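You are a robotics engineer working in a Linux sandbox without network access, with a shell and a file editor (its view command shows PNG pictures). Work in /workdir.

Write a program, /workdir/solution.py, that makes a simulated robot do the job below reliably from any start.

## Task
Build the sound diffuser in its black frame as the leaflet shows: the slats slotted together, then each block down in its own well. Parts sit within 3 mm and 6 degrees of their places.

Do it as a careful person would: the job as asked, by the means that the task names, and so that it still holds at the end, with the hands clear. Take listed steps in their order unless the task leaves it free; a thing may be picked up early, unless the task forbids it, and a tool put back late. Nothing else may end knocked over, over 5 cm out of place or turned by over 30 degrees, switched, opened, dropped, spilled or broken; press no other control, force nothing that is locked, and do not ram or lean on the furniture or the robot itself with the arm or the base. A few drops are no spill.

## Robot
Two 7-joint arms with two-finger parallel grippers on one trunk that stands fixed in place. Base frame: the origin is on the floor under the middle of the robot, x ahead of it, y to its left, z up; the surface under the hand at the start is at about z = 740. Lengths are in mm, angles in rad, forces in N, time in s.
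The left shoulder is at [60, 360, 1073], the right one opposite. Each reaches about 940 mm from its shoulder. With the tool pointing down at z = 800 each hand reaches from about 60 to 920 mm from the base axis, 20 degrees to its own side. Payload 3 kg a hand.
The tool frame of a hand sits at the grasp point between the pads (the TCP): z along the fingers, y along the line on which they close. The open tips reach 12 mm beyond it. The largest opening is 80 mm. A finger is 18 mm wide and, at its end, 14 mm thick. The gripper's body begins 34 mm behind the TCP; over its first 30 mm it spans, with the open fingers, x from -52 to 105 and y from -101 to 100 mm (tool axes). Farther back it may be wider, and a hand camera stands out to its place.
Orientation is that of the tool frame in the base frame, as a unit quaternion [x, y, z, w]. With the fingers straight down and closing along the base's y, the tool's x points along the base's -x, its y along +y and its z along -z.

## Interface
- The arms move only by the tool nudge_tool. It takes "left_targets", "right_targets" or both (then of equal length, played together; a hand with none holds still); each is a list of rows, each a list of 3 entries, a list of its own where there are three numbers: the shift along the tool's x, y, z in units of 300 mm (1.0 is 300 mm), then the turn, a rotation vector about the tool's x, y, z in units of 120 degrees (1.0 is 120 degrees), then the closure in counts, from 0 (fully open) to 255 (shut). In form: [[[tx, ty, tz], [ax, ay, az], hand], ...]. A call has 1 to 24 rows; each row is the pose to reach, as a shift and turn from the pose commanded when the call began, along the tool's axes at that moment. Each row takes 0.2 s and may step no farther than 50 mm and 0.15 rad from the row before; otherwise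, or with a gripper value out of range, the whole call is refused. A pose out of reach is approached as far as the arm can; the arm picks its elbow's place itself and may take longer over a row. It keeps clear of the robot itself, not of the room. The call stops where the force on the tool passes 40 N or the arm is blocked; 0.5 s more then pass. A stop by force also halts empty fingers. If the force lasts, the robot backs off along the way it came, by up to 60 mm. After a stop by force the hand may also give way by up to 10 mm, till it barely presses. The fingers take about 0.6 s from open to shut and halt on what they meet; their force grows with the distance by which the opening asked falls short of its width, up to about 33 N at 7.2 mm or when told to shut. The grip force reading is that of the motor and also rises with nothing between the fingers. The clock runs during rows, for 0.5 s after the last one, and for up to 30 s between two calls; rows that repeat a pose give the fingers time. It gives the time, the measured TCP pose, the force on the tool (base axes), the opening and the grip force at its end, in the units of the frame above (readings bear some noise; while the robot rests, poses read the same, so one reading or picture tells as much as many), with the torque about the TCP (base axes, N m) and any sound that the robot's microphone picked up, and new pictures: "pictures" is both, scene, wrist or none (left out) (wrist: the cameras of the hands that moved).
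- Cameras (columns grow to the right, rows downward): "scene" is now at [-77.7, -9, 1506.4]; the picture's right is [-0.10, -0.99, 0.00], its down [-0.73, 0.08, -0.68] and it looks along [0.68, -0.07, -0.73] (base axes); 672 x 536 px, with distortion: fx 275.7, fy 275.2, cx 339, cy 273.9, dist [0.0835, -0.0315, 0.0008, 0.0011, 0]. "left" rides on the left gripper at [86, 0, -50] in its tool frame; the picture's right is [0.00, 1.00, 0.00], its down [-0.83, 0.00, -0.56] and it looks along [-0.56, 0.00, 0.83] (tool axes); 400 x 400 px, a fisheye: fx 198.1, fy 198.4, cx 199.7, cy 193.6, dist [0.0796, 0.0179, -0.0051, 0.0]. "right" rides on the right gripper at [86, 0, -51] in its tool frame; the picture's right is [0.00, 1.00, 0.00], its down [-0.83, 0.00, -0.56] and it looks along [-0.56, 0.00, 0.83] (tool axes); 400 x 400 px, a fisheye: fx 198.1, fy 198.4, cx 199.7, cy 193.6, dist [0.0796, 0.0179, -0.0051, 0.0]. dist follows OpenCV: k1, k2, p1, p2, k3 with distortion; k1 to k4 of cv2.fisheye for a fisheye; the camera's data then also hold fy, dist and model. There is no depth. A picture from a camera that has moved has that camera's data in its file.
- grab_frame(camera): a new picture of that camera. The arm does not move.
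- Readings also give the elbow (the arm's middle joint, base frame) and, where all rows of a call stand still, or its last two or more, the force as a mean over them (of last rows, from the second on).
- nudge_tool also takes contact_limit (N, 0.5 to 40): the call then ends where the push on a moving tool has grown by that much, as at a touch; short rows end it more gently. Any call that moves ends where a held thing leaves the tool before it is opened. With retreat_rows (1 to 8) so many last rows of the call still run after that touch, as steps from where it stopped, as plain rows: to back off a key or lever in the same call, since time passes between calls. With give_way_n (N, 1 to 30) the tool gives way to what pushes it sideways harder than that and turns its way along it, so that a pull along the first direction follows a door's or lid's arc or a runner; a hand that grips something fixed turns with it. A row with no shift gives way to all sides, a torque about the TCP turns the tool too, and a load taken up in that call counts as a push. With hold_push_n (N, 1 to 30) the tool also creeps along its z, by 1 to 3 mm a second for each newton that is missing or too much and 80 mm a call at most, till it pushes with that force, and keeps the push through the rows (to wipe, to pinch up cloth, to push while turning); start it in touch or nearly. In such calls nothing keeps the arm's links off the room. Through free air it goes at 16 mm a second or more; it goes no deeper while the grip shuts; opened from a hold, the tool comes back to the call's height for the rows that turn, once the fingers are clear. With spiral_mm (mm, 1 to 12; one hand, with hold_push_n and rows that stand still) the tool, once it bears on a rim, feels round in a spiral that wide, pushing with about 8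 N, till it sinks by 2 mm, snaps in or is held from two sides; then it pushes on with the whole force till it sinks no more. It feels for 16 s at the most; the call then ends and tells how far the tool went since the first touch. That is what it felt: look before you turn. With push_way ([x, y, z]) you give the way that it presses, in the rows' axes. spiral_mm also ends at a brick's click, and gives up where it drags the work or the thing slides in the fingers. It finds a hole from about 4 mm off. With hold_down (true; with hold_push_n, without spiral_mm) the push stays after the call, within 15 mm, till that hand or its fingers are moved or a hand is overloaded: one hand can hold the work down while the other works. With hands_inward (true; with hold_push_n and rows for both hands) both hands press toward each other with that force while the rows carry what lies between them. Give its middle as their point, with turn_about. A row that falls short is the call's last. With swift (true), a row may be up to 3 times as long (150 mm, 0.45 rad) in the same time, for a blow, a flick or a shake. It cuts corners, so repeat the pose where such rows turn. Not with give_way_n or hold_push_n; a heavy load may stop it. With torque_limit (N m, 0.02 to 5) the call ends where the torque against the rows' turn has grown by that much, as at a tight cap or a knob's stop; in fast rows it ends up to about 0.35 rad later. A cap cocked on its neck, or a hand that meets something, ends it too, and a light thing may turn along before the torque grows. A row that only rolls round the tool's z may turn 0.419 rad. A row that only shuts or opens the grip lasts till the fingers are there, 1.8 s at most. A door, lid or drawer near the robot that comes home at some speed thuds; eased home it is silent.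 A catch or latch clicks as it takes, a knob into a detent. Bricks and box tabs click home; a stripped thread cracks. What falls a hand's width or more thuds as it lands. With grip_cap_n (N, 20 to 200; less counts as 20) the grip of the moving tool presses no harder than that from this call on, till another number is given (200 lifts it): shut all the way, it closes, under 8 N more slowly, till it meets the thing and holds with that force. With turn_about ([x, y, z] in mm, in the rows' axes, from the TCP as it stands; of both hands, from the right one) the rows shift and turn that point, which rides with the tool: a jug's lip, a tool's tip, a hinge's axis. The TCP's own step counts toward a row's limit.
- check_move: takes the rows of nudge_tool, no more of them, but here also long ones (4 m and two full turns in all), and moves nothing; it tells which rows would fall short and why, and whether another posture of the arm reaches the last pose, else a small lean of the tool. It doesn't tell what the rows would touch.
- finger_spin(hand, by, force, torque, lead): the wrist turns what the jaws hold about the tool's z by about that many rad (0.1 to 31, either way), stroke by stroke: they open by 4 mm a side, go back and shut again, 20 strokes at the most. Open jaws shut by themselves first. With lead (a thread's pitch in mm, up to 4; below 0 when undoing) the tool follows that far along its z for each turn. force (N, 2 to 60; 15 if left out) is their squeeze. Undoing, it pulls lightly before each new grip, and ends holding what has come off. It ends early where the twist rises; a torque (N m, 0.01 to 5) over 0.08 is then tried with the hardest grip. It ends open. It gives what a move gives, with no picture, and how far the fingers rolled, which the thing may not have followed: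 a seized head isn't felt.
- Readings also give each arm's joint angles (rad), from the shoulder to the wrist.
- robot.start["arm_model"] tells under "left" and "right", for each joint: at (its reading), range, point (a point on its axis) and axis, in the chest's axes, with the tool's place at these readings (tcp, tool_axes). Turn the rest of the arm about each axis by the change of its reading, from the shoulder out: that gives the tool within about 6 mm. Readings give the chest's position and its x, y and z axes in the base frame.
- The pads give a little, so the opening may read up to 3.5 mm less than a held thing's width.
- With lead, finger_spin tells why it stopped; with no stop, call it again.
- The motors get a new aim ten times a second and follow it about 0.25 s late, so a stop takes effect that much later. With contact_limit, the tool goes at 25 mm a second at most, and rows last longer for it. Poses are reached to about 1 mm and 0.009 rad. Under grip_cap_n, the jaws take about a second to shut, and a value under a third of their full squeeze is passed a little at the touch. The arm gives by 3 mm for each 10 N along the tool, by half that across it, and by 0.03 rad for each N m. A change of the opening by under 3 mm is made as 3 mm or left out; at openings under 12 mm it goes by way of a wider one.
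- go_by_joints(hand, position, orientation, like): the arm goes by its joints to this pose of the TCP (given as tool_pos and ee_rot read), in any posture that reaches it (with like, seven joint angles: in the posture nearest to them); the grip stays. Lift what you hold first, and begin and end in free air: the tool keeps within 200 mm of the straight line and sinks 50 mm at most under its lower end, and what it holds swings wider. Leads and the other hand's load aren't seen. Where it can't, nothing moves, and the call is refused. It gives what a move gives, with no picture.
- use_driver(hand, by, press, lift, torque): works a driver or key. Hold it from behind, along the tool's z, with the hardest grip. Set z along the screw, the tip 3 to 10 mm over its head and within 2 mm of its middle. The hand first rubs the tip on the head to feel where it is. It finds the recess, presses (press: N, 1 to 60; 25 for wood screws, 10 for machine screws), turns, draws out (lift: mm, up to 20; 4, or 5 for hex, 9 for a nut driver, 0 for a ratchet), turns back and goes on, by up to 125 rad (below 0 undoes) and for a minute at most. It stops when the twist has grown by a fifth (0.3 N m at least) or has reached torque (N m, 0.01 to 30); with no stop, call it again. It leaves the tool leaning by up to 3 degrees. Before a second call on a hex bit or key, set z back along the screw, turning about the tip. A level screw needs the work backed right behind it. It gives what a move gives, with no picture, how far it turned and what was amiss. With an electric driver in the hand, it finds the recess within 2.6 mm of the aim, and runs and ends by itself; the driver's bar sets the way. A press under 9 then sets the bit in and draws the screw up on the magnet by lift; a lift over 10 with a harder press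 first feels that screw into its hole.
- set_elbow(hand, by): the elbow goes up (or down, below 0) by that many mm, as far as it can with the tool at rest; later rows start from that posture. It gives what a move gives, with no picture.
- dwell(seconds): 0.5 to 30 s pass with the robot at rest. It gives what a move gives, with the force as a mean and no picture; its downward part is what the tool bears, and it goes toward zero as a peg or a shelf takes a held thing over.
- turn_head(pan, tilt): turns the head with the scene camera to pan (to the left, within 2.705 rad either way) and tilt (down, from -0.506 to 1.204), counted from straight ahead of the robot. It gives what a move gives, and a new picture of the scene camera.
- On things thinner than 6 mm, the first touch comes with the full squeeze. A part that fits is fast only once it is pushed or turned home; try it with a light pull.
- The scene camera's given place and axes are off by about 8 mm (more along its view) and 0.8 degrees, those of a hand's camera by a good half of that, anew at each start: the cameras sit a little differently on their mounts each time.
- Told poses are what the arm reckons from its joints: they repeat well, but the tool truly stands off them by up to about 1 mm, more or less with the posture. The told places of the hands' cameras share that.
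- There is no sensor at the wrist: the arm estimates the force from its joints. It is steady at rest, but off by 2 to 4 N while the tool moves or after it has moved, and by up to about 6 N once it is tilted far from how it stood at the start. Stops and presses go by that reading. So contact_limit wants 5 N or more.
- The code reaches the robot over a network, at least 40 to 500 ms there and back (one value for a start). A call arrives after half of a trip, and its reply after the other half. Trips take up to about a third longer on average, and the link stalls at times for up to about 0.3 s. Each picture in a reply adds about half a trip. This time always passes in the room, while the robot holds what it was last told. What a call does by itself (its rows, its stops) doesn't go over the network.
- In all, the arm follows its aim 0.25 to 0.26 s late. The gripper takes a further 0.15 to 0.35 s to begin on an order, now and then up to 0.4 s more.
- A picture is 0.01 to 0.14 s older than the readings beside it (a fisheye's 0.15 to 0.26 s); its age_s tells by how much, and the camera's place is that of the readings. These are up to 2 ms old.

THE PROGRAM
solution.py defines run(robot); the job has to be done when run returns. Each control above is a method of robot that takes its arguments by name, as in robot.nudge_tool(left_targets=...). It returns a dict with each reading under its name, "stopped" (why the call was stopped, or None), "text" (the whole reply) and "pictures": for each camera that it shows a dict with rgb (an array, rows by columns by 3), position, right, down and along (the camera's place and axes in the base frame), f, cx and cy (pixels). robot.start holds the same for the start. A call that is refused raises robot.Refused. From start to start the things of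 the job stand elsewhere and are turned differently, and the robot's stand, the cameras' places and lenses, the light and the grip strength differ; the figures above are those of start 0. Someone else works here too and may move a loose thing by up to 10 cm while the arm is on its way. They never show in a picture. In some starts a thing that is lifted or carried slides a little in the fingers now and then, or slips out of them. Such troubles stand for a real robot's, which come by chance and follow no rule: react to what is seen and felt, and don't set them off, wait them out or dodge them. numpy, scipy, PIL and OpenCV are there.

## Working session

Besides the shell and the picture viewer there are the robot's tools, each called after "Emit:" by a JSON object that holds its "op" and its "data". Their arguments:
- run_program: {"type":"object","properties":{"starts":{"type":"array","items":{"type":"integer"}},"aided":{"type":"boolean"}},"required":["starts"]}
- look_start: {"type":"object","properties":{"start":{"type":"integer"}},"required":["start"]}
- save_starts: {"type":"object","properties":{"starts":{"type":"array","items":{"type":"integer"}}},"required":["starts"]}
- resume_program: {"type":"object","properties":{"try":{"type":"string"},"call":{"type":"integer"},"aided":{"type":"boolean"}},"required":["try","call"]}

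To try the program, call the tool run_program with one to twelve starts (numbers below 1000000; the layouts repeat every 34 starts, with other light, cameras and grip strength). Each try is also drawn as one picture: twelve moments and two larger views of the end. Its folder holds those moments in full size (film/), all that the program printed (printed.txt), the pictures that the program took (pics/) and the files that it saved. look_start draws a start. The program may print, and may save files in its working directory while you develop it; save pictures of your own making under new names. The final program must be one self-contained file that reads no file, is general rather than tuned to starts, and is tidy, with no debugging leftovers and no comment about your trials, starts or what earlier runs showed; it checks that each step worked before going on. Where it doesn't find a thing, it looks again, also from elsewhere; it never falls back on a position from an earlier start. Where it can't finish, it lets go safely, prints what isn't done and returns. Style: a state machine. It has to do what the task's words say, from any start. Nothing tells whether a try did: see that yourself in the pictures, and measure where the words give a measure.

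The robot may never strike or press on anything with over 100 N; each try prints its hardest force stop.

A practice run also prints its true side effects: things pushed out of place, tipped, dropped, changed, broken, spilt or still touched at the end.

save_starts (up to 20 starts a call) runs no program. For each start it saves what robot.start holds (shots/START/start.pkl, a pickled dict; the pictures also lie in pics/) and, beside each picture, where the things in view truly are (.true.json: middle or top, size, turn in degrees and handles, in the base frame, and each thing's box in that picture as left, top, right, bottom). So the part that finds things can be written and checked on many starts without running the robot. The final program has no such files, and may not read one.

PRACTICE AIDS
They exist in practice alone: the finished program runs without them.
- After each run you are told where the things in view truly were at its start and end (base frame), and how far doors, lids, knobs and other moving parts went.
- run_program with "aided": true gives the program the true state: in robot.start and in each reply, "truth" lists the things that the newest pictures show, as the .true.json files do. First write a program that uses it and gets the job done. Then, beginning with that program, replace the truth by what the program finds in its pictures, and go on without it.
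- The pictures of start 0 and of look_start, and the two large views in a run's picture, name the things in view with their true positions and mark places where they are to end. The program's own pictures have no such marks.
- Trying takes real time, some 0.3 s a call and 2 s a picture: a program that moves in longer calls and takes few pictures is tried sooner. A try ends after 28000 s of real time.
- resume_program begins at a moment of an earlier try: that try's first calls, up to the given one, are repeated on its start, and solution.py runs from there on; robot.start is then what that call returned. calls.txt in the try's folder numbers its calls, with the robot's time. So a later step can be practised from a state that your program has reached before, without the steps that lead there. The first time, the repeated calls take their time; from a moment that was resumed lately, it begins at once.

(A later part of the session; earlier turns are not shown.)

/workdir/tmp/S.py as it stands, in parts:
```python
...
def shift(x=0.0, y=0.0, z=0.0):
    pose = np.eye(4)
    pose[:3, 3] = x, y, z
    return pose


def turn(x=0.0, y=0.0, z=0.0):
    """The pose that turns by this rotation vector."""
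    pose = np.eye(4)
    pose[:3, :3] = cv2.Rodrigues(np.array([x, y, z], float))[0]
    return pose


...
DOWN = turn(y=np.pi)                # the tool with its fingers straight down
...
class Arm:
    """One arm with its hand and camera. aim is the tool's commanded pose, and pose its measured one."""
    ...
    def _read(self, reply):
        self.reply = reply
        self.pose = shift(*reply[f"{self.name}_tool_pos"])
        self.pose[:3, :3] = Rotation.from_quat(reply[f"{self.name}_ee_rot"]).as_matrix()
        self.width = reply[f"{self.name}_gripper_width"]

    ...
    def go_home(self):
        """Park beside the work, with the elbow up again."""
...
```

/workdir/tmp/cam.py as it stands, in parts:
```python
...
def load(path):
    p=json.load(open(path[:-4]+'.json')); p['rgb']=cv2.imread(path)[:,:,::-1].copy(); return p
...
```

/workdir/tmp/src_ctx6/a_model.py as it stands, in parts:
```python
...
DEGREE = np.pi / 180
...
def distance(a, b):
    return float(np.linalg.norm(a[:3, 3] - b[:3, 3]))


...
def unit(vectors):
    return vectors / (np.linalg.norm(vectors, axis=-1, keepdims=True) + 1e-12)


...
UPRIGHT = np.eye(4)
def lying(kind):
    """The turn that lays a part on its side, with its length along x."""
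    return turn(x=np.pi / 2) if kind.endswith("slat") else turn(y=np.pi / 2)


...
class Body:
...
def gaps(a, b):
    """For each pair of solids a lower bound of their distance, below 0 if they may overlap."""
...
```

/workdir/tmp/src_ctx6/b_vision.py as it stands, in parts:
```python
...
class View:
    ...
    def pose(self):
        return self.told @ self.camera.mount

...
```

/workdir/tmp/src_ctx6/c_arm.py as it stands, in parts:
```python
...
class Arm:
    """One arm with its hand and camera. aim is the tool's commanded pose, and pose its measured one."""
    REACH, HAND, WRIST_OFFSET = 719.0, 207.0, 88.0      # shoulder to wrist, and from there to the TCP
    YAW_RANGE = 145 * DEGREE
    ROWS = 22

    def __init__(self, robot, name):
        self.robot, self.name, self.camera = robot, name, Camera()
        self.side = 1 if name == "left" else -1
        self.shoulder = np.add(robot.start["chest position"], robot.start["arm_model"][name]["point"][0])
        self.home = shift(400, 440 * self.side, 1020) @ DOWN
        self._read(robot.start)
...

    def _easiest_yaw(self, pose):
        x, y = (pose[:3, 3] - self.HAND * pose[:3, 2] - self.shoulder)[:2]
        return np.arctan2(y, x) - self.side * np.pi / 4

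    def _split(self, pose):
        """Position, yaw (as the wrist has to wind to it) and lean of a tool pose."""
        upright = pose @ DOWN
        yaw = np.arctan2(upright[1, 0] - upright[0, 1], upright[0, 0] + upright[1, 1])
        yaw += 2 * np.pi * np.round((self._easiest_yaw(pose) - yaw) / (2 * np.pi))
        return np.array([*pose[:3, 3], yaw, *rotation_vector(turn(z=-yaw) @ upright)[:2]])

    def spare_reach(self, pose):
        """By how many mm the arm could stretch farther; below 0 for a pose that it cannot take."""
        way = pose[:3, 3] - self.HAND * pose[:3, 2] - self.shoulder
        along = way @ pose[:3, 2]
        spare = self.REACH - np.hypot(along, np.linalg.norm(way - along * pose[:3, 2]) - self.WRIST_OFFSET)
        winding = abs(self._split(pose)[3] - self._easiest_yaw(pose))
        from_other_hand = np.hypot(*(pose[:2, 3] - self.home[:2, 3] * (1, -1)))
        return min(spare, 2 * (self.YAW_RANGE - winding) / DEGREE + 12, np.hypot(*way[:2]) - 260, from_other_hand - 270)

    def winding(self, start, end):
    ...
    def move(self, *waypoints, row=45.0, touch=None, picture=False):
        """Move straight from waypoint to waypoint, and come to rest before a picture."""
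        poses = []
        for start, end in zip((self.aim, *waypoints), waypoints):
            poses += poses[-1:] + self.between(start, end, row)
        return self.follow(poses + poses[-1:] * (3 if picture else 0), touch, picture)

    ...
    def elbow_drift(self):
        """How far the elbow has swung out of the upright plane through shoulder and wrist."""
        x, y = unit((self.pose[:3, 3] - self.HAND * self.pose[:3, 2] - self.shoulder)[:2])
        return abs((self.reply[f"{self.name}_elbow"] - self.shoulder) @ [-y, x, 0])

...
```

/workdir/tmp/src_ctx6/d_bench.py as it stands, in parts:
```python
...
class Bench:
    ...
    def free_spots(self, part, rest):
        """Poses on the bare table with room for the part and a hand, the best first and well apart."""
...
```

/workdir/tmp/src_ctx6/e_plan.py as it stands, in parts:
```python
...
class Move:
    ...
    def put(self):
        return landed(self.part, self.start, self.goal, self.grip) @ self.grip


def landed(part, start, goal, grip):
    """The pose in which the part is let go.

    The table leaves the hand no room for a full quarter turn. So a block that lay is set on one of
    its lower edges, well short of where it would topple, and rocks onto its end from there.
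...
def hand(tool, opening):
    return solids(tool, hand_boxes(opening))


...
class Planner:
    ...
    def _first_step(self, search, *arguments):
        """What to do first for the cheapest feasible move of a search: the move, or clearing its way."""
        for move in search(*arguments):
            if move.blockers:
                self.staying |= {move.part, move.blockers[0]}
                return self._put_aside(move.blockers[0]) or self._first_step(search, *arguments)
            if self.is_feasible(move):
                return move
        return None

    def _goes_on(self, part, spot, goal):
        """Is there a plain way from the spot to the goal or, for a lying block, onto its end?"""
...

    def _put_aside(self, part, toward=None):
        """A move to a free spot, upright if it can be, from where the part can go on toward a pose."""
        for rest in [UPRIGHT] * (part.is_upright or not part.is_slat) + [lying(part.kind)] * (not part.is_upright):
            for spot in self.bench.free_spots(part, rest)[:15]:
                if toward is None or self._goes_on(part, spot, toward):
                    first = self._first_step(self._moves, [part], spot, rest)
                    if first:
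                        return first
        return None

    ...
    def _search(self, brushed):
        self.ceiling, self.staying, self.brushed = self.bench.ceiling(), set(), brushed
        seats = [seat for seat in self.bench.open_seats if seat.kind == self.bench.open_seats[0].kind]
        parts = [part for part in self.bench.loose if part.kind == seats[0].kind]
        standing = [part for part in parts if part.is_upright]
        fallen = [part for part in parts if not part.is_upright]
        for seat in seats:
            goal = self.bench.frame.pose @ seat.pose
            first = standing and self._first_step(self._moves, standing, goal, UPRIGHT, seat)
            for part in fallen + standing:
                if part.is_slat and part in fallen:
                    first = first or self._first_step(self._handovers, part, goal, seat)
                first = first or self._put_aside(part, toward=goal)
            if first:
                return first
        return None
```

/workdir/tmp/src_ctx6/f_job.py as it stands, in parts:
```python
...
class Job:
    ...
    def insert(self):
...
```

```bash
cd /workdir; cat > tmp/t32.py <<'E'
import numpy as np
np.set_printoptions(suppress=True,precision=2,linewidth=200)
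r=np.load('tmp/j6.npy'); q6,q5,ang,L,d,drift=r[:,:6].T; way=r[:,6:9]; z=r[:,9:12]; oor=r[:,13]>0
# in-plane angles from straight down, toward ahead
h=np.hypot(way[:,0],way[:,1]); out=way[:,:2]/h[:,None]
line=np.arctan2(h,-way[:,2]); tool=np.arctan2((z[:,:2]*out).sum(1),-z[:,2])
a,b=326.6,392.8
for dd,name in ((d,'d'),(L,'L')):
  beta=np.arccos(np.clip((b*b+dd*dd-a*a)/(2*b*dd),-1,1))
  pred=line-beta-tool
  ok=(drift<40)&(abs(q5)<0.4)
  e=(q6-pred)[ok]; print(name,ok.sum(),np.percentile(e,[1,10,50,90,99]))
  lo=ok&(q6<0.5); print('  low',lo.sum(),np.percentile((q6-pred)[lo],[1,10,50,90,99]))
beta=np.arccos(np.clip((b*b+d*d-a*a)/(2*b*d),-1,1)); pred=line-beta-tool
for lo,hi in zip(np.arange(-1,1,0.1),np.arange(-0.9,1.1,0.1)):
    m=(pred>=lo)&(pred<hi)
    if m.sum(): print(f'{lo:.1f}',m.sum(),'oor',oor[m].sum(),'q6',np.percentile(q6[m],[0,50,100]),'q5',np.percentile(abs(q5[m]),[50,100]),'drift',np.percentile(drift[m],[50,100]), 'h',np.percentile(h[m],[0,50,100]))
E
python3 tmp/t32.py
```

```text
d 7153 [-0.27 -0.23 -0.2  -0.15 -0.09]
  low 935 [-0.35 -0.27 -0.23 -0.2  -0.19]
L 7153 [-0.65 -0.57 -0.39 -0.26 -0.16]
  low 935 [-0.45 -0.39 -0.33 -0.29 -0.25]
-0.7 2 oor 0 q6 [0.85 0.85 0.85] q5 [2.86 2.86] drift [324.33 324.35] h [286.96 287.11 287.26]
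-0.6 11 oor 0 q6 [0.54 0.56 0.69] q5 [2.6  2.85] drift [ 42.46 235.81] h [204.   271.35 391.03]
-0.5 4 oor 0 q6 [0.44 0.61 0.72] q5 [2.48 2.59] drift [103.28 138.86] h [204.32 331.38 391.32]
-0.4 6 oor 0 q6 [0.33 0.41 0.86] q5 [2.73 2.85] drift [176.31 321.93] h [286.31 338.16 391.16]
-0.3 12 oor 0 q6 [0.28 0.58 0.7 ] q5 [2.18 2.55] drift [56.6  82.47] h [332.53 433.58 462.78]
-0.2 17 oor 4 q6 [-0.57 -0.45  0.8 ] q5 [0.35 2.52] drift [ 65.29 174.43] h [303.9  379.72 412.4 ]
-0.1 27 oor 0 q6 [-0.5   0.44  1.04] q5 [2.   2.23] drift [ 78.81 275.41] h [265.34 338.32 462.93]
-0.0 24 oor 0 q6 [-0.51 -0.28  0.58] q5 [0.59 1.96] drift [  9.69 131.15] h [308.02 400.94 505.71]
0.1 25 oor 0 q6 [-0.38 -0.08  0.63] q5 [0.7  1.77] drift [ 30.67 159.77] h [303.22 356.99 591.29]
0.2 43 oor 0 q6 [-0.43 -0.02  1.09] q5 [0.58 1.83] drift [ 26.66 263.75] h [304.76 364.35 600.74]
0.3 122 oor 0 q6 [-0.01  0.13  0.81] q5 [0.72 1.52] drift [ 32.18 136.95] h [309.62 392.03 609.64]
0.4 518 oor 2 q6 [0.12 0.31 1.53] q5 [0.88 2.21] drift [102.66 292.71] h [323.34 425.82 653.03]
0.5 355 oor 20 q6 [-0.58  0.34  0.8 ] q5 [0.25 2.39] drift [ 25.39 227.23] h [307.87 470.14 744.83]
0.6 713 oor 0 q6 [0.34 0.48 1.15] q5 [0.09 1.3 ] drift [ 11.87 285.99] h [308.4  426.61 744.83]
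0.7 1339 oor 0 q6 [0.46 0.56 1.33] q5 [0.19 1.34] drift [ 31.62 304.45] h [309.47 527.8  756.09]
0.8 1812 oor 2 q6 [0.56 0.66 1.75] q5 [0.21 1.33] drift [ 33.94 308.25] h [248.51 621.9  767.57]
0.9 2515 oor 0 q6 [0.65 0.78 1.54] q5 [0.22 1.24] drift [ 38.23 309.81] h [347.95 639.3  770.4 ]
```

```bash
cd /workdir; cat > tmp/e1.py <<'E'
import sys; sys.path.insert(0,'tmp'); from ed import sub
sub('src/c_arm.py', '''    REACH, HAND, WRIST_OFFSET = 719.0, 207.0, 88.0      # shoulder to wrist, and from there to the TCP
''','''    UPPER_ARM, FOREARM, WRIST_OFFSET, HAND = 326.5, 392.5, 88.0, 207.0      # from the shoulder to the TCP
''',
'''        way = pose[:3, 3] - self.HAND * pose[:3, 2] - self.shoulder
        along = way @ pose[:3, 2]
        spare = self.REACH - np.hypot(along, np.linalg.norm(way - along * pose[:3, 2]) - self.WRIST_OFFSET)
        winding = abs(self._split(pose)[3] - self._easiest_yaw(pose))
        from_other_hand = np.hypot(*(pose[:2, 3] - self.home[:2, 3] * (1, -1)))
        return min(spare, 2 * (self.YAW_RANGE - winding) / DEGREE + 12, np.hypot(*way[:2]) - 260, from_other_hand - 270)
''','''        way, fingers = self._wrist(pose), pose[:3, 2]
        outward, (x, y) = np.hypot(*way[:2]), unit(way[:2])
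        span = np.hypot(way @ fingers, np.linalg.norm(np.cross(way, fingers)) - self.WRIST_OFFSET)
        cosine = (self.FOREARM ** 2 + span ** 2 - self.UPPER_ARM ** 2) / (2 * self.FOREARM * span)
        forearm = np.arctan2(outward, -way[2]) - np.arccos(min(cosine, 1)) - 13 * DEGREE
        # The wrist locks when it comes straight. So the fingers point lower than the forearm, or aside.
        bend = forearm - np.arctan2(fingers @ [x, y, 0], -fingers[2]) + abs(fingers @ [-y, x, 0]) / 2
        winding = abs(self._split(pose)[3] - self._easiest_yaw(pose))
        from_other_hand = np.hypot(*(pose[:2, 3] - self.home[:2, 3] * (1, -1)))
        return min(self.UPPER_ARM + self.FOREARM - span, outward - 260, from_other_hand - 270,
                   3 * bend / DEGREE + 20, 2 * (self.YAW_RANGE - winding) / DEGREE + 12)
''',
'''    def _easiest_yaw(self, pose):
        x, y = (pose[:3, 3] - self.HAND * pose[:3, 2] - self.shoulder)[:2]
''','''    def _wrist(self, pose):
        """The way from the shoulder to the wrist."""
        return pose[:3, 3] - self.HAND * pose[:3, 2] - self.shoulder

    def _easiest_yaw(self, pose):
        x, y, _ = self._wrist(pose)
''',
'''        x, y = unit((self.pose[:3, 3] - self.HAND * self.pose[:3, 2] - self.shoulder)[:2])
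''','''        x, y = unit(self._wrist(self.pose)[:2])
''')
sub('src/e_plan.py','''        fallen = [part for part in parts if not part.is_upright]
        for seat in seats:
            goal = self.bench.frame.pose @ seat.pose
            first = standing and self._first_step(self._moves, standing, goal, UPRIGHT, seat)
''','''        fallen = [part for part in parts if not part.is_upright]
        for seat in seats:
            goal, first = self.bench.frame.pose @ seat.pose, None
            for part in fallen:             # one that lies by the frame comes before more of them hem it in
                if not part.is_slat and distance(part.pose, self.bench.frame.pose) < 210:
                    first = first or self._put_aside(part, toward=goal)
            first = first or (standing and self._first_step(self._moves, standing, goal, UPRIGHT, seat))
''')
E
python3 tmp/e1.py; cat tmp/build.sh; sh tmp/build.sh; cat tmp/t23.py; grep -n REACH src/*.py tmp/dev.py
```

```text
cd /workdir; cat src/[a-f]_*.py > tmp/S.py
if [ "$1" = clean ]; then cp tmp/S.py solution.py; else cat tmp/S.py tmp/dev.py tmp/cfg.py > solution.py; fi
python3 -c "import ast;ast.parse(open('solution.py').read())"; python3 -m pyflakes tmp/S.py 2>/dev/null; wc -l solution.py
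1883 solution.py
# offline: fallen blocks
import sys; sys.path.insert(0,'/workdir/tmp')
src=open('/workdir/tmp/t4.py').read().split('for n in map')[0]; exec(src)
rng=np.random.default_rng(int(sys.argv[1]))
for trial in range(int(sys.argv[2])):
    n=int(rng.integers(34)); r,b,CX,CY,k=world(n); arms=[S.Arm(r,'left'),S.Arm(r,'right')]; P=S.Planner(b,arms,lambda m:True); out=[]
    b.holders=[S.Body('holder',p.pose) for p in b.loose if p.is_slat]
    at=6+int(rng.choice(list(range(14))+[0,1,2,3]))
    for s in b.seats[:at]:
        c=[p for p in b.loose if p.kind==s.kind]; b.occupy(s,min(c,key=lambda p:p.pose[0,3]+rng.normal(0,50)))
    kind=b.open_seats[0].kind; c=[p for p in b.loose if p.kind==kind]; p=c[rng.integers(len(c))]
    where=rng.choice(['near','near','near','frame','way']); h=p.shape.size[2]
    for i in range(300):
        o=b.frame.pose[:2,3]; a=p.pose[:2,3]
        xy=a+rng.normal(0,30,2) if where=='near' else o+rng.uniform(-1,1,2)*[60,105] if where=='frame' else a+(o-a)*rng.random()+rng.normal(0,40,2)
        if i==200: where='way'
        z=786 if where=='frame' else 744 if xy[0]>CX-95 and abs(xy[1]-CY)>140 else 740
        T=S.shift(*xy,z+19)@S.turn(z=rng.uniform(0,6.3))@S.lying(kind)
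        if S.gaps(S.solids(T,p.shape.hull),np.concatenate([q.solids for q in b.bodies+b.holders if q is not p])).min()>-0.1: break
    p.pose=T; t=time.time(); desc=f'{at} {kind[:5]} {where} {T[:3,3].round()} yaw{np.degrees(np.arctan2(T[1,2],T[0,2]))%180:.0f}'
    while b.open_seats and b.open_seats[0].kind==kind and len(out)<14:
        m=P.next_move()
        if not m: out.append('STUCK'); break
        tl=lambda T:f'{np.degrees(np.arccos(-T[2,2])):.0f}'
        out.append(f"{m.arm.name[0].upper()}{m.part.kind[:2]}{'*' if m.part is p else ''}{'' if m.seat else '>'}"+(f"s{np.degrees(m.slant):.0f}" if m.slant else '')+(f"({tl(m.take)}/{tl(m.put)} c{m.cost:.0f})" if not m.part.is_upright else ''))
        if m.seat: b.occupy(m.seat,m.part)
        else: m.part.pose=m.goal
    print(n,(int(CX),int(CY)),desc,f'{time.time()-t:.0f}s',' '.join(out),flush=True)
```

```bash
cd /workdir; (OMP_NUM_THREADS=1 timeout 560 python3 tmp/t23.py 11 45 > tmp/o1.txt 2>&1 &) ; OMP_NUM_THREADS=1 timeout 560 python3 tmp/t23.py 12 45 > tmp/o2.txt 2>&1; sleep 5; cat tmp/o1.txt tmp/o2.txt | cut -c1-170
```

```text
4 (610, -40) 8 white near [ 568. -311.  763.] yaw128 8s Rwh Ror> Rwh*>(50/22 c6) Rwh*
31 (610, 60) 16 green way [ 776. -264.  763.] yaw171 2s Rgr*>s10(46/34 c33) Rgr*
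25 (660, -40) 8 white near [ 597. -395.  763.] yaw58 5s Rwh Rwh*>(50/22 c10) Rwh*
28 (610, 10) 12 orang near [ 678. -343.  763.] yaw26 6s Ror Rgr> Rgr> Rgr> Ror*>s-10(46/31 c21) Ror*
6 (660, -40) 11 orang near [ 664. -323.  763.] yaw31 7s Ror Ror Rgr> Rgr> Ror*>(45/31 c9) Ror*
16 (610, -90) 8 white near [ 652. -440.  763.] yaw36 15s Rwh Ror> Ror> Ror> Rgr> Rgr> Rgr> Rwh*>(50/22 c6) Rwh*
2 (660, 10) 9 white near [ 678. -310.  763.] yaw45 23s Ror> Ror> Ror> Ror> Lgr> Rgr> Rwh*>(45/27 c9) Rwh*
13 (610, 10) 8 white near [ 561. -347.  763.] yaw147 5s Rwh Rwh*>s10(46/27 c21) Rwh*
7 (660, -140) 8 white frame [ 716. -178.  805.] yaw136 6s Rwh*>(55/17 c7) Rwh* Rwh
10 (710, -90) 9 white near [ 680. -424.  763.] yaw75 3s Rwh*>(50/22 c7) Rwh*
5 (610, 60) 8 white frame [609.  27. 805.] yaw27 7s Lwh*>s10(46/27 c16) Lwh* Rwh
13 (610, 10) 12 orang near [ 701. -329.  763.] yaw29 28s Ror Ror*>(5/5 c6) Ror*>(50/26 c7) Ror*
15 (660, 10) 12 orang frame [603. -66. 805.] yaw21 3s Lor*>(55/21 c6) Ror Ror*
33 (610, 10) 16 green near [ 776. -341.  763.] yaw151 2s Rgr*>(45/34 c9) Rgr*
28 (610, 10) 17 brown way [733. 147. 759.] yaw99 7s Lbr> Lbr*>(45/36 c11) Lbr Lbr* Lbr
23 (710, 10) 14 green frame [665. -34. 805.] yaw1 4s Lgr*>(45/34 c8) Lgr* Rgr Rgr
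16 (610, -90) 6 white near [ 508. -244.  759.] yaw61 30s Rwh*>(0/0 c0) Rwh Rwh Rwh Rwh*>(50/22 c6) Rwh*
5 (610, 60) 8 white near [ 615. -289.  763.] yaw174 14s Rwh Ror> Ror> Rgr> Rgr> Rwh*>(45/27 c7) Lwh*
18 (610, -90) 19 brown way [693. 110. 763.] yaw159 4s Rbr*>s10(51/31 c13) Lbr*
20 (710, -90) 8 white near [ 587. -399.  759.] yaw42 5s Rwh Ror> Rwh*>(45/27 c7) Rwh*
7 (660, -140) 16 green frame [ 602. -184.  805.] yaw169 3s Lgr*>(50/29 c9) Rgr*
0 (610, -40) 10 orang near [ 653. -220.  763.] yaw110 13s Ror> Ror> Rgr> Ror*>(45/31 c7) Ror Ror* Ror Ror
31 (610, 60) 9 white way [ 575. -168.  763.] yaw178 5s Ror> Lwh*>(45/27 c8) Rwh*
12 (610, -140) 9 white near [ 488. -481.  759.] yaw149 2s Rwh*>(50/22 c7) Rwh*
31 (610, 60) 6 white way [416. -17. 759.] yaw122 8s Rwh*>(50/22 c7) Rwh Lwh* Rwh Rwh
1 (610, -140) 13 orang near [ 711. -458.  763.] yaw106 5s Rgr> Ror*>(50/26 c6) Ror*
8 (710, -40) 17 brown way [849. 143. 763.] yaw127 35s Lbr Lbr Lbr*>(25/25 c4) Lbr*>(50/31 c6) Lbr*
8 (710, -40) 13 orang way [ 692. -241.  763.] yaw172 4s Lor*>s-10(46/31 c14) Ror*
14 (660, -90) 8 white near [ 684. -421.  763.] yaw83 3s Rwh Rwh*>(50/22 c8) Rwh*
26 (660, -40) 7 white way [ 627. -237.  763.] yaw93 22s Rwh> Ror> Rwh> Ror> Rwh*>s10(46/27 c11) Rwh* Rwh Lwh
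8 (710, -40) 15 green way [ 775. -234.  763.] yaw58 29s Rgr*>(0/0 c1) Rgr Rgr*>(50/29 c6) Rgr*
26 (660, -40) 14 green near [ 767. -269.  763.] yaw37 25s Rgr Rgr Rgr*>(0/0 c1) Rgr*>(50/29 c7) Rgr*
0 (610, -40) 11 orang near [ 697. -435.  763.] yaw141 4s Ror Ror Rgr> Ror*>s10(46/31 c12) Ror*
31 (610, 60) 6 white frame [669. 100. 805.] yaw21 6s Lwh*>(50/22 c6) Rwh Lwh* Rwh Rwh
13 (610, 10) 7 white near [ 574. -312.  763.] yaw155 13s Rwh Rwh Ror> Ror> Ror> Rwh*>s10(46/27 c11) Lwh*
24 (610, -40) 13 orang near [ 692. -384.  763.] yaw6 22s Ror*>(5/5 c2) Ror*>(50/26 c7) Ror*
25 (660, -40) 11 orang near [ 637. -258.  763.] yaw139 5s Ror Ror Rgr> Ror*>(50/26 c7) Ror*
10 (710, -90) 7 white way [ 551. -246.  759.] yaw111 5s Rwh Rwh Rwh*>(50/22 c7) Rwh*
32 (610, 10) 13 orang near [ 664. -271.  763.] yaw72 2s Ror*>s10(51/26 c15) Ror*
8 (710, -40) 10 orang frame [752. -45. 805.] yaw5 35s Ror*>(0/0 c1) Ror Ror Ror Ror*>(50/26 c6) Ror*
9 (610, -40) 9 white frame [600. -61. 805.] yaw31 3s Lwh*>(55/17 c9) Rwh*
30 (610, 60) 17 brown near [824. 375. 763.] yaw179 24s Lbr Lbr Lbr*>(0/0 c1) Lbr*>(50/31 c7) Lbr*
27 (710, -140) 12 orang near [ 780. -500.  763.] yaw18 21s Ror Ror*>(0/0 c1) Ror*>(50/26 c7) Ror*
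29 (660, -90) 14 green near [ 776. -287.  763.] yaw125 26s Rgr Rgr Rgr*>(0/0 c1) Rgr*>(50/29 c7) Rgr*
1 (610, -140) 7 white way [ 573. -345.  763.] yaw92 14s Rwh> Ror> Ror> Rwh*>s10(46/27 c12) Rwh Rwh Lwh*
20 (710, -90) 10 orang near [ 707. -294.  763.] yaw135 11s Ror> Ror> Rgr> Ror*>(45/31 c9) Ror Ror Ror* Ror
28 (610, 10) 13 orang frame [558. -51. 805.] yaw68 4s Lor*>(55/21 c8) Ror*
17 (660, -90) 9 white near [ 654. -435.  763.] yaw68 2s Rwh*>(50/22 c7) Rwh*
11 (610, 10) 6 white near [ 423. -145.  759.] yaw71 7s Rwh Rwh Rwh Rwh*>(45/27 c7) Rwh*
20 (710, -90) 7 white frame [706.  14. 805.] yaw35 6s Lwh*>(55/17 c6) Rwh Rwh* Rwh
26 (660, -40) 11 orang near [ 690. -250.  763.] yaw88 4s Ror Ror Ror*>(50/26 c7) Ror*
23 (710, 10) 9 white near [ 714. -310.  763.] yaw146 7s Ror> Ror> Rwh*>(45/27 c8) Rwh*
14 (660, -90) 8 white near [ 680. -438.  763.] yaw16 66s Rwh Ror> Ror> Ror> Ror> Rgr> Rgr> Rgr> Ror> Ror> Ror> Ror> Ror> Ror>
7 (660, -140) 14 green frame [ 706. -139.  805.] yaw179 38s Rgr*>s10(22/20 c11) Rgr Rgr Rgr*>(50/29 c6) Rgr*
24 (610, -40) 9 white way [ 558. -263.  763.] yaw55 28s Rwh*>s-10(10/0 c4) Rwh*>(50/22 c7) Rwh*
25 (660, -40) 8 white near [ 626. -430.  763.] yaw105 3s Rwh Rwh*>(50/22 c7) Rwh*
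15 (660, 10) 6 white near [ 521. -145.  759.] yaw94 7s Rwh*>s-10(51/22 c16) Lwh* Rwh Rwh Rwh
8 (710, -40) 16 green near [ 863. -422.  763.] yaw95 1s Rgr*>s-10(46/34 c14) Rgr*
24 (610, -40) 12 orang near [ 726. -389.  763.] yaw83 5s Ror Rgr> Ror*>(45/31 c8) Ror*
5 (610, 60) 12 orang way [ 685. -218.  763.] yaw39 28s Ror Ror*>(20/20 c8) Ror*>(50/26 c7) Ror*
15 (660, 10) 11 orang near [ 657. -262.  763.] yaw27 5s Ror Ror Rgr> Ror*>s-10(46/31 c16) Ror*
24 (610, -40) 7 white near [ 565. -412.  763.] yaw29 10s Rwh Rwh Ror> Ror> Rwh*>(45/27 c7) Rwh*
2 (660, 10) 6 white way [ 706. -345.  763.] yaw163 30s Rwh Rwh Rwh Rwh*>s10(10/0 c4) Rwh*>(50/22 c7) Rwh*
25 (660, -40) 7 white frame [ 609. -124.  805.] yaw88 7s Rwh*>(55/17 c6) Rwh Rwh* Rwh
24 (610, -40) 15 green way [ 771. -178.  759.] yaw13 27s Rgr Rgr*>(0/0 c1) Rgr*>(50/29 c6) Rgr*
2 (660, 10) 8 white near [ 670. -342.  763.] yaw176 13s Rwh Ror> Ror> Rgr> Rgr> Rwh*>s10(46/27 c29) Lwh*
12 (610, -140) 12 orang near [ 579. -339.  763.] yaw128 8s Ror> Rgr> Ror*>(45/31 c8) Ror Ror*
21 (610, -40) 13 orang way [ 572. -211.  763.] yaw100 5s Rgr> Ror*>(50/26 c7) Ror*
26 (660, -40) 16 green near [ 834. -353.  763.] yaw100 26s Rgr*>(0/0 c2) Rgr*>(50/29 c7) Rgr*
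25 (660, -40) 16 green frame [665. -54. 805.] yaw48 35s Rgr*>(0/0 c6) Rgr*>(50/29 c6) Rgr*
22 (610, -40) 16 green near [ 816. -439.  763.] yaw79 1s Rgr*>(50/29 c8) Rgr*
16 (610, -90) 11 orang frame [626.  -1. 805.] yaw22 4s Lor*>s-20(48/31 c17) Ror Ror* Ror
5 (610, 60) 16 green way [ 718. -265.  763.] yaw76 2s Rgr*>(45/34 c7) Rgr*
13 (610, 10) 10 orang frame [627. 112. 805.] yaw76 6s Lor*>(50/26 c7) Ror Lor* Ror Ror
12 (610, -140) 9 white near [ 551. -463.  763.] yaw99 2s Rwh*>(50/22 c7) Rwh*
25 (660, -40) 14 green near [ 796. -376.  763.] yaw89 3s Rgr Rgr Rgr*>(50/29 c7) Rgr*
17 (660, -90) 13 orang near [ 749. -368.  763.] yaw176 25s Ror*>s-20(25/15 c11) Ror*>(50/26 c7) Ror*
13 (610, 10) 11 orang near [ 631. -194.  763.] yaw169 8s Ror> Rgr> Ror*>s-10(46/31 c14) Ror Lor* Ror
14 (660, -90) 9 white near [ 641. -497.  763.] yaw19 8s Ror> Ror> Rgr> Rwh*>(45/27 c7) Rwh*
26 (660, -40) 8 white way [ 612. -264.  763.] yaw135 13s Rwh Ror> Ror> Rgr> Rwh*>s10(46/27 c14) Lwh*
7 (660, -140) 12 orang near [ 681. -410.  763.] yaw128 5s Ror Rgr> Ror*>(45/31 c7) Ror*
15 (660, 10) 6 white near [537. -66. 759.] yaw44 7s Lwh*>s10(46/27 c14) Lwh* Rwh Rwh Rwh
14 (660, -90) 7 white frame [718.  12. 805.] yaw180 34s Lwh*>(0/0 c1) Rwh Rwh Rwh*>(50/22 c6) Rwh*
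28 (610, 10) 16 green way [ 785. -452.  763.] yaw28 23s Rgr*>(0/0 c1) Rgr*>(45/34 c7) Rgr*
6 (660, -40) 8 white near [ 564. -412.  759.] yaw14 4s Rwh Rwh*>s10(46/27 c14) Rwh*
18 (610, -90) 19 brown near [756. 235. 763.] yaw63 2s Lbr*>(45/36 c7) Lbr*
6 (660, -40) 6 white near [ 674. -430.  763.] yaw78 3s Rwh Rwh Rwh Rwh*>(50/22 c7) Rwh*
14 (660, -90) 8 white near [ 621. -428.  763.] yaw78 5s Rwh Rwh*>(50/22 c7) Rwh*
0 (610, -40) 8 white frame [567. -88. 805.] yaw144 6s Rwh*>(55/17 c6) Rwh* Rwh
14 (660, -90) 8 white frame [603.  -8. 805.] yaw109 6s Rwh*>(55/17 c6) Rwh* Rwh
```

```bash
cd /workdir; sed -e 's/^    while b.open_seats and b.open_seats\[0\].kind==kind and len(out)<14:/    while ONLY in desc and b.open_seats and b.open_seats[0].kind==kind and len(out)<24:/' -e 's/^rng=np.random/ONLY=sys.argv[3]\nrng=np.random/' -e "s/^        if m.seat: b.occupy/        print('   ',out[-1],m.start[:2,3].round(),m.goal[:2,3].round())\n        if m.seat: b.occupy/" -e "s/^    print(n,/    if out: print(n,/" tmp/t23.py > tmp/t23b.py; grep -n "680. -438" tmp/o1.txt tmp/o2.txt | cut -c1-60; timeout 500 python3 tmp/t23b.py 12 45 "680. -438"
```

```text
tmp/o2.txt:8:14 (660, -90) 8 white near [ 680. -438.  763.] 
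    Rwh [ 616. -303.] [615.   0.]
    Ror> [ 684. -358.] [ 481. -389.]
    Ror> [ 685. -288.] [ 441. -189.]
    Ror> [ 754. -429.] [ 641. -629.]
    Ror> [ 754. -359.] [441. -29.]
    Rgr> [ 755. -289.] [441. 131.]
    Rgr> [ 824. -429.] [ 481. -549.]
    Rgr> [ 830. -510.] [ 721. -589.]
    Ror> [ 481. -389.] [ 481. -389.]
    Ror> [ 481. -389.] [ 481. -389.]
    Ror> [ 481. -389.] [ 481. -389.]
    Ror> [ 481. -389.] [ 481. -389.]
    Ror> [ 481. -389.] [ 481. -389.]
    Ror> [ 481. -389.] [ 481. -389.]
    Ror> [ 481. -389.] [ 481. -389.]
    Ror> [ 481. -389.] [ 481. -389.]
    Ror> [ 481. -389.] [ 481. -389.]
    Ror> [ 481. -389.] [ 481. -389.]
    Ror> [ 481. -389.] [ 481. -389.]
    Ror> [ 481. -389.] [ 481. -389.]
    Ror> [ 481. -389.] [ 481. -389.]
    Ror> [ 481. -389.] [ 481. -389.]
    Ror> [ 481. -389.] [ 481. -389.]
    Ror> [ 481. -389.] [ 481. -389.]
14 (660, -90) 8 white near [ 680. -438.  763.] yaw16 123s Rwh Ror> Ror> Ror> Ror> Rgr> Rgr> Rgr> Ror> Ror> Ror> Ror> Ror> Ror> Ror> Ror> Ror> Ror> Ror> Ror> Ror> Ror> Ror> Ror>
```

```bash
cd /workdir; cat > tmp/e2.py <<'E'
import sys; sys.path.insert(0,'tmp'); from ed import sub
sub('src/e_plan.py','''                return self._put_aside(move.blockers[0]) or self._first_step(search, *arguments)
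''','''                return self._put_aside(move.blockers[0], clear_of=move) or self._first_step(search, *arguments)
''',
'''    def _put_aside(self, part, toward=None):
        """A move to a free spot, upright if it can be, from where the part can go on toward a pose."""
        for rest in [UPRIGHT] * (part.is_upright or not part.is_slat) + [lying(part.kind)] * (not part.is_upright):
            for spot in self.bench.free_spots(part, rest)[:15]:
                if toward is None or self._goes_on(part, spot, toward):
''','''    def _put_aside(self, part, toward=None, clear_of=None):
        """A move to a free spot, upright if it can be: on the way toward a pose, or clear of another move."""
        for rest in [UPRIGHT] * (part.is_upright or not part.is_slat) + [lying(part.kind)] * (not part.is_upright):
            for spot in self.bench.free_spots(part, rest)[:15]:
                if (clear_of.room_from(Body(part.kind, spot)) > 20 if clear_of else self._goes_on(part, spot, toward)):
''',
'''        return landed(self.part, self.start, self.goal, self.grip) @ self.grip

''','''        return landed(self.part, self.start, self.goal, self.grip) @ self.grip

    def room_from(self, body):
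        """How far the hand stays from a body at both ends of the move."""
        return min(gaps(hand(tool, self.opening), body.solids).min() for tool in (self.take, self.put))

''')
sub('src/e_plan.py','''                if (clear_of.room_from(Body(part.kind, spot)) > 20 if clear_of else self._goes_on(part, spot, toward)):
''','''                if clear_of.room_from(Body(part.kind, spot)) > 20 if clear_of else self._goes_on(part, spot, toward):
''')
E
python3 tmp/e2.py; sh tmp/build.sh; (OMP_NUM_THREADS=1 timeout 560 python3 tmp/t16.py 3 25 > tmp/o1.txt 2>&1 &) ; OMP_NUM_THREADS=1 timeout 300 python3 tmp/t23b.py 12 45 "680. -438"; OMP_NUM_THREADS=1 timeout 400 python3 tmp/t4.py 0 12 27 31 | cut -c1-250; cat tmp/o1.txt | cut -c1-200
```

```text
1887 solution.py
    Rwh [ 616. -303.] [615.   0.]
    Ror> [ 684. -358.] [ 401. -229.]
    Ror> [ 685. -288.] [441. -69.]
    Ror> [ 754. -429.] [ 641. -629.]
    Ror> [ 754. -359.] [441.  91.]
    Rgr> [ 755. -289.] [ 441. -589.]
    Rgr> [ 824. -429.] [ 481. -189.]
    Rgr> [ 830. -510.] [ 721. -589.]
    Rwh*>s-10(46/27 c16) [ 680. -438.] [ 481. -389.]
    Rwh* [ 481. -389.] [615. -90.]
14 (660, -90) 8 white near [ 680. -438.  763.] yaw16 26s Rwh Ror> Ror> Ror> Ror> Rgr> Rgr> Rgr> Rwh*>s-10(46/27 c16) Rwh*
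0 (610, -40) 1 13s Lb>[391  61] Lly-90 Lly-90 Lsy-180 Ls Ls Ls Rwy90 Rwy90 Rw Rw Roy90 Ro Roy90 Ro Rgy180 Rgy90 Rg Lb Lb Lb
12 (610, -140) 1 12s Lb>[391 -39] Lly-90 Lly-90 Ls Lsy-180 Lsy-180 Rs/10 Rw Rwy90 Rw Rw Ro Ro Roy90 Ro Rg Rgy90 Rg Rb Lb Lb/10
27 (710, -140) 1 15s Lb>[451   1]/25 Ll/20o45y-90 Ll/15o45y-90 Ls/5 Ls/20 Ls/-30y-180 Ls/-40y-180 Rwy90 Rw Rw Rw Ro Ro Roy90 Ro Rg Rg/15y90 Rg/30 Rb Lb/30 Lb/40
31 (610, 60) 1 13s Lb>[391 161] Lly-90 Lly-90 Lsy-180 Lsy-180 Ls Lsy-180 Rw Rw Rw Rw Ro Ro Roy90 Ro Rg/10 Rgy90 Rg Lb Lb Lb
27 (710, -140) l0 dx20 z9 th59 6s ! Lloo45^ Llo>o90s31w46 LloHo45 Lsh Lsh Lsh Lsh
17 (660, -90) l1 dx-15 z8 th67 6s ! Llo>s23 LloHo45 Lsh Lsh Lsh Lsh
22 (610, -40) l0 dx15 z8 th-67 7s ! Llow13 Llo>s23 LloHo90 Lsh Lsh Lsh Lsh
32 (610, 10) s4 dx0 z22 th11 6s ! Lsh Lsh
```

```bash
cd /workdir; cat tmp/o1.txt | cut -c1-200; cat > solution.py <<'E'
def run(robot):
    like=[0.082,0.15,0.019,2.056,-0.003,0.935,0.106]
    for pos,kw in (([400,-440,1020],dict(like=like)),([500,-440,1020],dict(like=like)),([400,-440,1100],dict(like=like)),([560,-440,1020],dict(like=like)),([400,-560,1020],dict(like=like)),([400,-440,1020],{})):
        try:
            o=robot.go_by_joints(hand='right',position=pos,orientation=[0,1,0,0],**kw); print(pos,kw,'OK',o['right_joint angles'],o['right_elbow'],o['right_gripper_width']); break
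        except robot.Refused as e: print(pos,kw,e)
E
sed -n 490,494p runs/020_start69/calls.txt | cut -c1-200
```

```text
27 (710, -140) l0 dx20 z9 th59 6s ! Lloo45^ Llo>o90s31w46 LloHo45 Lsh Lsh Lsh Lsh
17 (660, -90) l1 dx-15 z8 th67 6s ! Llo>s23 LloHo45 Lsh Lsh Lsh Lsh
22 (610, -40) l0 dx15 z8 th-67 7s ! Llow13 Llo>s23 LloHo90 Lsh Lsh Lsh Lsh
32 (610, 10) s4 dx0 z22 th11 6s ! Lsh Lsh
490 1371.5 s nudge_tool
491 1373.7 s nudge_tool
492 1375.5 s nudge_tool
493 1377.0 s nudge_tool
494 1378.1 s nudge_tool
```

Emit:
{"op": "resume_program", "data": {"try": "020_start69", "call": 496}}

```text
start 69: the program ran to its end; ended at 1383 s after 6 calls; force stops 0; side effects: diffuser block10 is still touched; picture: runs/021_start69/film.png
truly, at the start (base frame, mm): long slat middle [684.0, 155.0, 758.0], turned -90.0 degrees; long slat middle [720.0, 155.0, 758.0], turned -90.0 degrees; short slat middle [540.0, 155.0, 758.0], turned -90.0 degrees; short slat middle [576.0, 155.0, 758.0], turned -90.0 degrees; short slat middle [612.0, 155.0, 758.0], turned -90.0 degrees; short slat middle [648.0, 155.0, 758.0], turned -90.0 degrees; white wooden block middle [557.0, -463.0, 766.0], turned -91.0 degrees; white wooden block middle [559.0, -393.0, 766.0], turned -91.0 degrees; white wooden block middle [453.0, -299.0, 762.0], turned 76.0 degrees; white wooden block middle [627.0, -465.0, 766.0], turned -91.0 degrees; orange wooden block middle [629.0, -395.0, 776.0], turned -91.0 degrees; orange wooden block middle [631.0, -325.0, 776.0], turned -91.0 degrees; orange wooden block middle [697.0, -466.0, 776.0], turned -91.0 degrees; orange wooden block middle [699.0, -396.0, 776.0], turned -91.0 degrees; green wooden block middle [701.0, -326.0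, 786.0], turned -91.0 degrees; green wooden block middle [767.0, -468.0, 786.0], turned -91.0 degrees
truly, at the end (base frame, mm): long slat middle [632.0, -140.0, 772.0], turned -90.0 degrees; long slat middle [588.0, -140.0, 772.0], turned -90.0 degrees; short slat middle [610.0, -72.0, 772.0], turned 0.0 degrees; short slat middle [610.0, -118.0, 772.0], turned 0.0 degrees; short slat middle [610.0, -162.0, 772.0], turned 0.0 degrees; short slat middle [610.0, -207.0, 772.0], turned 180.0 degrees; white wooden block middle [654.0, -95.0, 780.0], turned -90.0 degrees; white wooden block middle [610.0, -229.0, 780.0], turned -90.0 degrees; white wooden block middle [566.0, -49.0, 780.0], turned 90.0 degrees; white wooden block middle [565.0, -140.0, 780.0], turned -90.0 degrees; orange wooden block middle [655.0, -185.0, 790.0], turned -90.0 degrees; orange wooden block middle [565.0, -230.0, 790.0], turned -90.0 degrees; orange wooden block middle [611.0, -50.0, 790.0], turned -90.0 degrees; orange wooden block middle [565.0, -95.0, 790.0], turned -91.0 degrees; green wooden block middle [656.0, -50.0, 800.0], turned -90.0 degrees; green wooden block middle [656.0, -230.0, 800.0], turned -90.0 degrees
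[400, -440, 1020] {'like': [0.082, 0.15, 0.019, 2.056, -0.003, 0.935, 0.106]} it found no way there; nothing moved
[500, -440, 1020] {'like': [0.082, 0.15, 0.019, 2.056, -0.003, 0.935, 0.106]} it found no way there; nothing moved
[400, -440, 1100] {'like': [0.082, 0.15, 0.019, 2.056, -0.003, 0.935, 0.106]} it found no way there; nothing moved
[560, -440, 1020] {'like': [0.082, 0.15, 0.019, 2.056, -0.003, 0.935, 0.106]} it found no way there; nothing moved
[400, -560, 1020] {'like': [0.082, 0.15, 0.019, 2.056, -0.003, 0.935, 0.106]} it found no way there; nothing moved
[400, -440, 1020] {} it found no way there; nothing moved
```

```bash
cd /workdir; cat > solution.py <<'E'
import numpy as np
def run(robot):
    like=[0.082,0.15,0.019,2.056,-0.003,0.935,0.106]
    print(robot.start['right_joint angles'], robot.start['right_tool_pos'], robot.start['right_ee_rot'])
    for rows in ([[[0,0,0],[0,0,a],255] for a in (0.06,0.12,0.18)], [[[0,0,0],[0,0,-a],255] for a in (0.06,0.12,0.18,0.24,0.3)], [[[0,0,0],[0,-a,0],255] for a in (0.06,0.12,0.18)]):
        o=robot.nudge_tool(right_targets=rows); print(o['right_joint angles'],o['right_tool_pos'],o['right_ee_rot'],o['text'][:200])
        try:
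            o=robot.go_by_joints(hand='right',position=[400,-440,1020],orientation=[0,1,0,0],like=like); print('OK',o['right_joint angles'],o['right_elbow'],o['right_gripper_width']); break
        except robot.Refused as e: print(e)
E
python3 - <<'E'
import pickle
st,calls=pickle.load(open('/workdir/runs/020_start69/calls.pkl','rb'))
print(st['arm_model']['right']['range'])
for n,k,o in calls[-9:]:
    print(n, o if isinstance(o,str) else (o['right_joint angles'],o['right_tool_pos'],o['right_gripper_width']))
E
```

```text
[[-2.86234, 2.86234], [-1.72788, 1.72788], [-2.86234, 2.86234], [0.10472, 3.03687], [-2.86234, 2.86234], [-0.57596, 3.12414], [-3.64774, 2.07694]]
go_by_joints it found no way there; nothing moved
nudge_tool ([1.56, 0.262, -2.051, 2.484, -2.388, -0.576, 2.056], [430.5, -442.7, 969.9], 38.0)
nudge_tool ([1.566, 0.264, -2.059, 2.487, -2.384, -0.576, 2.051], [429.3, -442.6, 969.8], 38.0)
go_by_joints it found no way there; nothing moved
nudge_tool ([0.49, 0.394, -0.963, 2.817, -1.056, -0.511, 0.677], [428.9, -444.1, 819.6], 38.0)
nudge_tool ([0.492, 0.394, -0.963, 2.819, -1.054, -0.511, 0.677], [428.9, -444.0, 819.6], 48.2)
nudge_tool ([-2.546, 0.859, 2.147, 2.866, -1.019, 0.707, 0.431], [428.8, -442.5, 994.7], 48.2)
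nudge_tool ([-2.445, 0.866, 2.25, 2.709, -0.703, 1.175, 0.337], [400.7, -439.5, 1020.0], 48.2)
go_by_joints ([-0.209, -0.56, -0.019, 2.754, -0.014, 0.949, -0.215], [400.5, -439.2, 1020.1], 48.2)
```

Emit:
{"op": "resume_program", "data": {"try": "020_start69", "call": 496}}

```text
start 69: the program ran to its end; ended at 1386 s after 6 calls; force stops 0; side effects: diffuser block10 is still touched; picture: runs/022_start69/film.png
truly, at the start (base frame, mm): long slat middle [684.0, 155.0, 758.0], turned -90.0 degrees; long slat middle [720.0, 155.0, 758.0], turned -90.0 degrees; short slat middle [540.0, 155.0, 758.0], turned -90.0 degrees; short slat middle [576.0, 155.0, 758.0], turned -90.0 degrees; short slat middle [612.0, 155.0, 758.0], turned -90.0 degrees; short slat middle [648.0, 155.0, 758.0], turned -90.0 degrees; white wooden block middle [557.0, -463.0, 766.0], turned -91.0 degrees; white wooden block middle [559.0, -393.0, 766.0], turned -91.0 degrees; white wooden block middle [453.0, -299.0, 762.0], turned 76.0 degrees; white wooden block middle [627.0, -465.0, 766.0], turned -91.0 degrees; orange wooden block middle [629.0, -395.0, 776.0], turned -91.0 degrees; orange wooden block middle [631.0, -325.0, 776.0], turned -91.0 degrees; orange wooden block middle [697.0, -466.0, 776.0], turned -91.0 degrees; orange wooden block middle [699.0, -396.0, 776.0], turned -91.0 degrees; green wooden block middle [701.0, -326.0, 786.0], turned -91.0 degrees; green wooden block middle [767.0, -468.0, 786.0], turned -91.0 degrees
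truly, at the end (base frame, mm): long slat middle [632.0, -140.0, 772.0], turned -90.0 degrees; long slat middle [588.0, -140.0, 772.0], turned -90.0 degrees; short slat middle [610.0, -72.0, 772.0], turned 0.0 degrees; short slat middle [610.0, -118.0, 772.0], turned 0.0 degrees; short slat middle [610.0, -162.0, 772.0], turned 0.0 degrees; short slat middle [610.0, -207.0, 772.0], turned 180.0 degrees; white wooden block middle [654.0, -95.0, 780.0], turned -90.0 degrees; white wooden block middle [610.0, -229.0, 780.0], turned -90.0 degrees; white wooden block middle [566.0, -49.0, 780.0], turned 90.0 degrees; white wooden block middle [565.0, -140.0, 780.0], turned -90.0 degrees; orange wooden block middle [655.0, -185.0, 790.0], turned -90.0 degrees; orange wooden block middle [565.0, -230.0, 790.0], turned -90.0 degrees; orange wooden block middle [611.0, -50.0, 790.0], turned -90.0 degrees; orange wooden block middle [565.0, -95.0, 790.0], turned -91.0 degrees; green wooden block middle [656.0, -50.0, 800.0], turned -90.0 degrees; green wooden block middle [656.0, -230.0, 800.0], turned -90.0 degrees
[1.48, 0.255, -1.965, 2.45, -2.347, -0.579, 2.053] [446.9, -440.5, 974.3] [-0.001, 0.982, 0.001, 0.189]
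[1.487, 0.267, -1.979, 2.468, -2.309, -0.569, 2.072] [446.8, -441.2, 972.4] [0.03, 0.98, 0.003, 0.194] time_s: 1381.3
left_tool_pos: [399.9, 440.1, 1019.8]
left_ee_rot: [0.0, 1.0, 0.0, 0.0]
left_contact_force: [-0.9, -0.4, 1.0]
left_torque: [-0.05, -0.18, 0.15]
left_gripper_width: 79.9
left_gripper_for
it found no way there; nothing moved
[1.604, 0.194, -2.058, 2.443, -2.445, -0.529, 1.583] [446.7, -440.8, 972.1] [-0.272, 0.942, -0.055, 0.186] time_s: 1383.7
left_tool_pos: [400.1, 440.3, 1019.7]
left_ee_rot: [0.0, 1.0, 0.0, 0.0]
left_contact_force: [-0.7, -0.1, 0.6]
left_torque: [0.01, -0.11, 0.1]
left_gripper_width: 79.9
left_gripper_force
it found no way there; nothing moved
[2.171, 0.108, -2.855, 2.765, -1.616, -0.571, 0.478] [447.3, -440.8, 971.7] [-0.279, 0.9, -0.012, 0.336] time_s: 1385.6
left_tool_pos: [400.0, 440.1, 1019.7]
left_ee_rot: [0.0, 1.0, 0.0, 0.0]
left_contact_force: [-0.9, -1.1, 0.8]
left_torque: [0.16, -0.17, 0.15]
left_gripper_width: 79.9
left_gripper_forc
it found no way there; nothing moved
```

```bash
cd /workdir; cat tmp/S.py > solution.py; cat >> solution.py <<'E'
import pickle
def run(robot):
    st=dict(robot.start); 
    if 'arm_model' not in st: print('no model')
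    arm=Arm(robot,'right'); arm.opening=0; arm.posture=[0.082,0.15,0.019,2.056,-0.003,0.935,0.106]
    def tell(w): print(w,arm.reply['right_joint angles'],arm.reply['right_tool_pos'],round(arm.elbow_drift))
    for T in (shift(x=250)@arm.home, arm.home):
        try: arm.move(T)
        except Blocked as e: print(e)
        tell('moved')
    try: arm.go_home(); tell('home')
    except robot.Refused as e: print(e)
E
```

```text
(no output)
```

Emit:
{"op": "resume_program", "data": {"try": "020_start69", "call": 496}}

```text
start 69: the program ran to its end; ended at 1387 s after 7 calls; force stops 0; side effects: diffuser block10 is still touched; picture: runs/023_start69/film.png
truly, at the start (base frame, mm): long slat middle [684.0, 155.0, 758.0], turned -90.0 degrees; long slat middle [720.0, 155.0, 758.0], turned -90.0 degrees; short slat middle [540.0, 155.0, 758.0], turned -90.0 degrees; short slat middle [576.0, 155.0, 758.0], turned -90.0 degrees; short slat middle [612.0, 155.0, 758.0], turned -90.0 degrees; short slat middle [648.0, 155.0, 758.0], turned -90.0 degrees; white wooden block middle [557.0, -463.0, 766.0], turned -91.0 degrees; white wooden block middle [559.0, -393.0, 766.0], turned -91.0 degrees; white wooden block middle [453.0, -299.0, 762.0], turned 76.0 degrees; white wooden block middle [627.0, -465.0, 766.0], turned -91.0 degrees; orange wooden block middle [629.0, -395.0, 776.0], turned -91.0 degrees; orange wooden block middle [631.0, -325.0, 776.0], turned -91.0 degrees; orange wooden block middle [697.0, -466.0, 776.0], turned -91.0 degrees; orange wooden block middle [699.0, -396.0, 776.0], turned -91.0 degrees; green wooden block middle [701.0, -326.0, 786.0], turned -91.0 degrees; green wooden block middle [767.0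, -468.0, 786.0], turned -91.0 degrees
truly, at the end (base frame, mm): long slat middle [632.0, -140.0, 772.0], turned -90.0 degrees; long slat middle [588.0, -140.0, 772.0], turned -90.0 degrees; short slat middle [610.0, -72.0, 772.0], turned 0.0 degrees; short slat middle [610.0, -118.0, 772.0], turned 0.0 degrees; short slat middle [610.0, -162.0, 772.0], turned 0.0 degrees; short slat middle [610.0, -207.0, 772.0], turned 180.0 degrees; white wooden block middle [654.0, -95.0, 780.0], turned -90.0 degrees; white wooden block middle [610.0, -229.0, 780.0], turned -90.0 degrees; white wooden block middle [566.0, -49.0, 780.0], turned 90.0 degrees; white wooden block middle [565.0, -140.0, 780.0], turned -90.0 degrees; orange wooden block middle [655.0, -185.0, 790.0], turned -90.0 degrees; orange wooden block middle [565.0, -230.0, 790.0], turned -90.0 degrees; orange wooden block middle [611.0, -50.0, 790.0], turned -90.0 degrees; orange wooden block middle [565.0, -95.0, 790.0], turned -91.0 degrees; green wooden block middle [656.0, -50.0, 800.0], turned -90.0 degrees; green wooden block middle [656.0, -230.0, 800.0], turned -90.0 degrees
the right arm falls short
moved [1.443, 0.251, -1.918, 2.435, -2.36, -0.572, 2.072] [451.4, -441.0, 973.1] 60
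the right arm falls short
moved [1.461, 0.255, -1.941, 2.445, -2.351, -0.572, 2.059] [448.6, -441.4, 972.8] 61
it found no way there; nothing moved
```

```bash
cd /workdir; cat tmp/S.py > solution.py; cat >> solution.py <<'E'
def run(robot):
    arm=Arm(robot,'right'); arm.opening=0; arm.posture=[0.082,0.15,0.019,2.056,-0.003,0.935,0.106]
    def tell(w): print(w,arm.reply['right_joint angles'],arm.reply['right_tool_pos'],round(arm.elbow_drift))
    def joints():
        try: arm._read(robot.go_by_joints(hand='right',position=[400,-440,1020],orientation=[0,1,0,0],like=arm.posture)); tell('JOINTS OK'); return True
        except robot.Refused as e: print(e)
    A=shift(479,-441,951)@turn(y=-56*DEGREE)@DOWN
    for T in (A, shift(x=150,z=40)@A, shift(x=250)@arm.home):
        try: arm.move(T)
        except Blocked as e: print(e)
        tell('moved')
        if joints(): break
E
```

```text
(no output)
```

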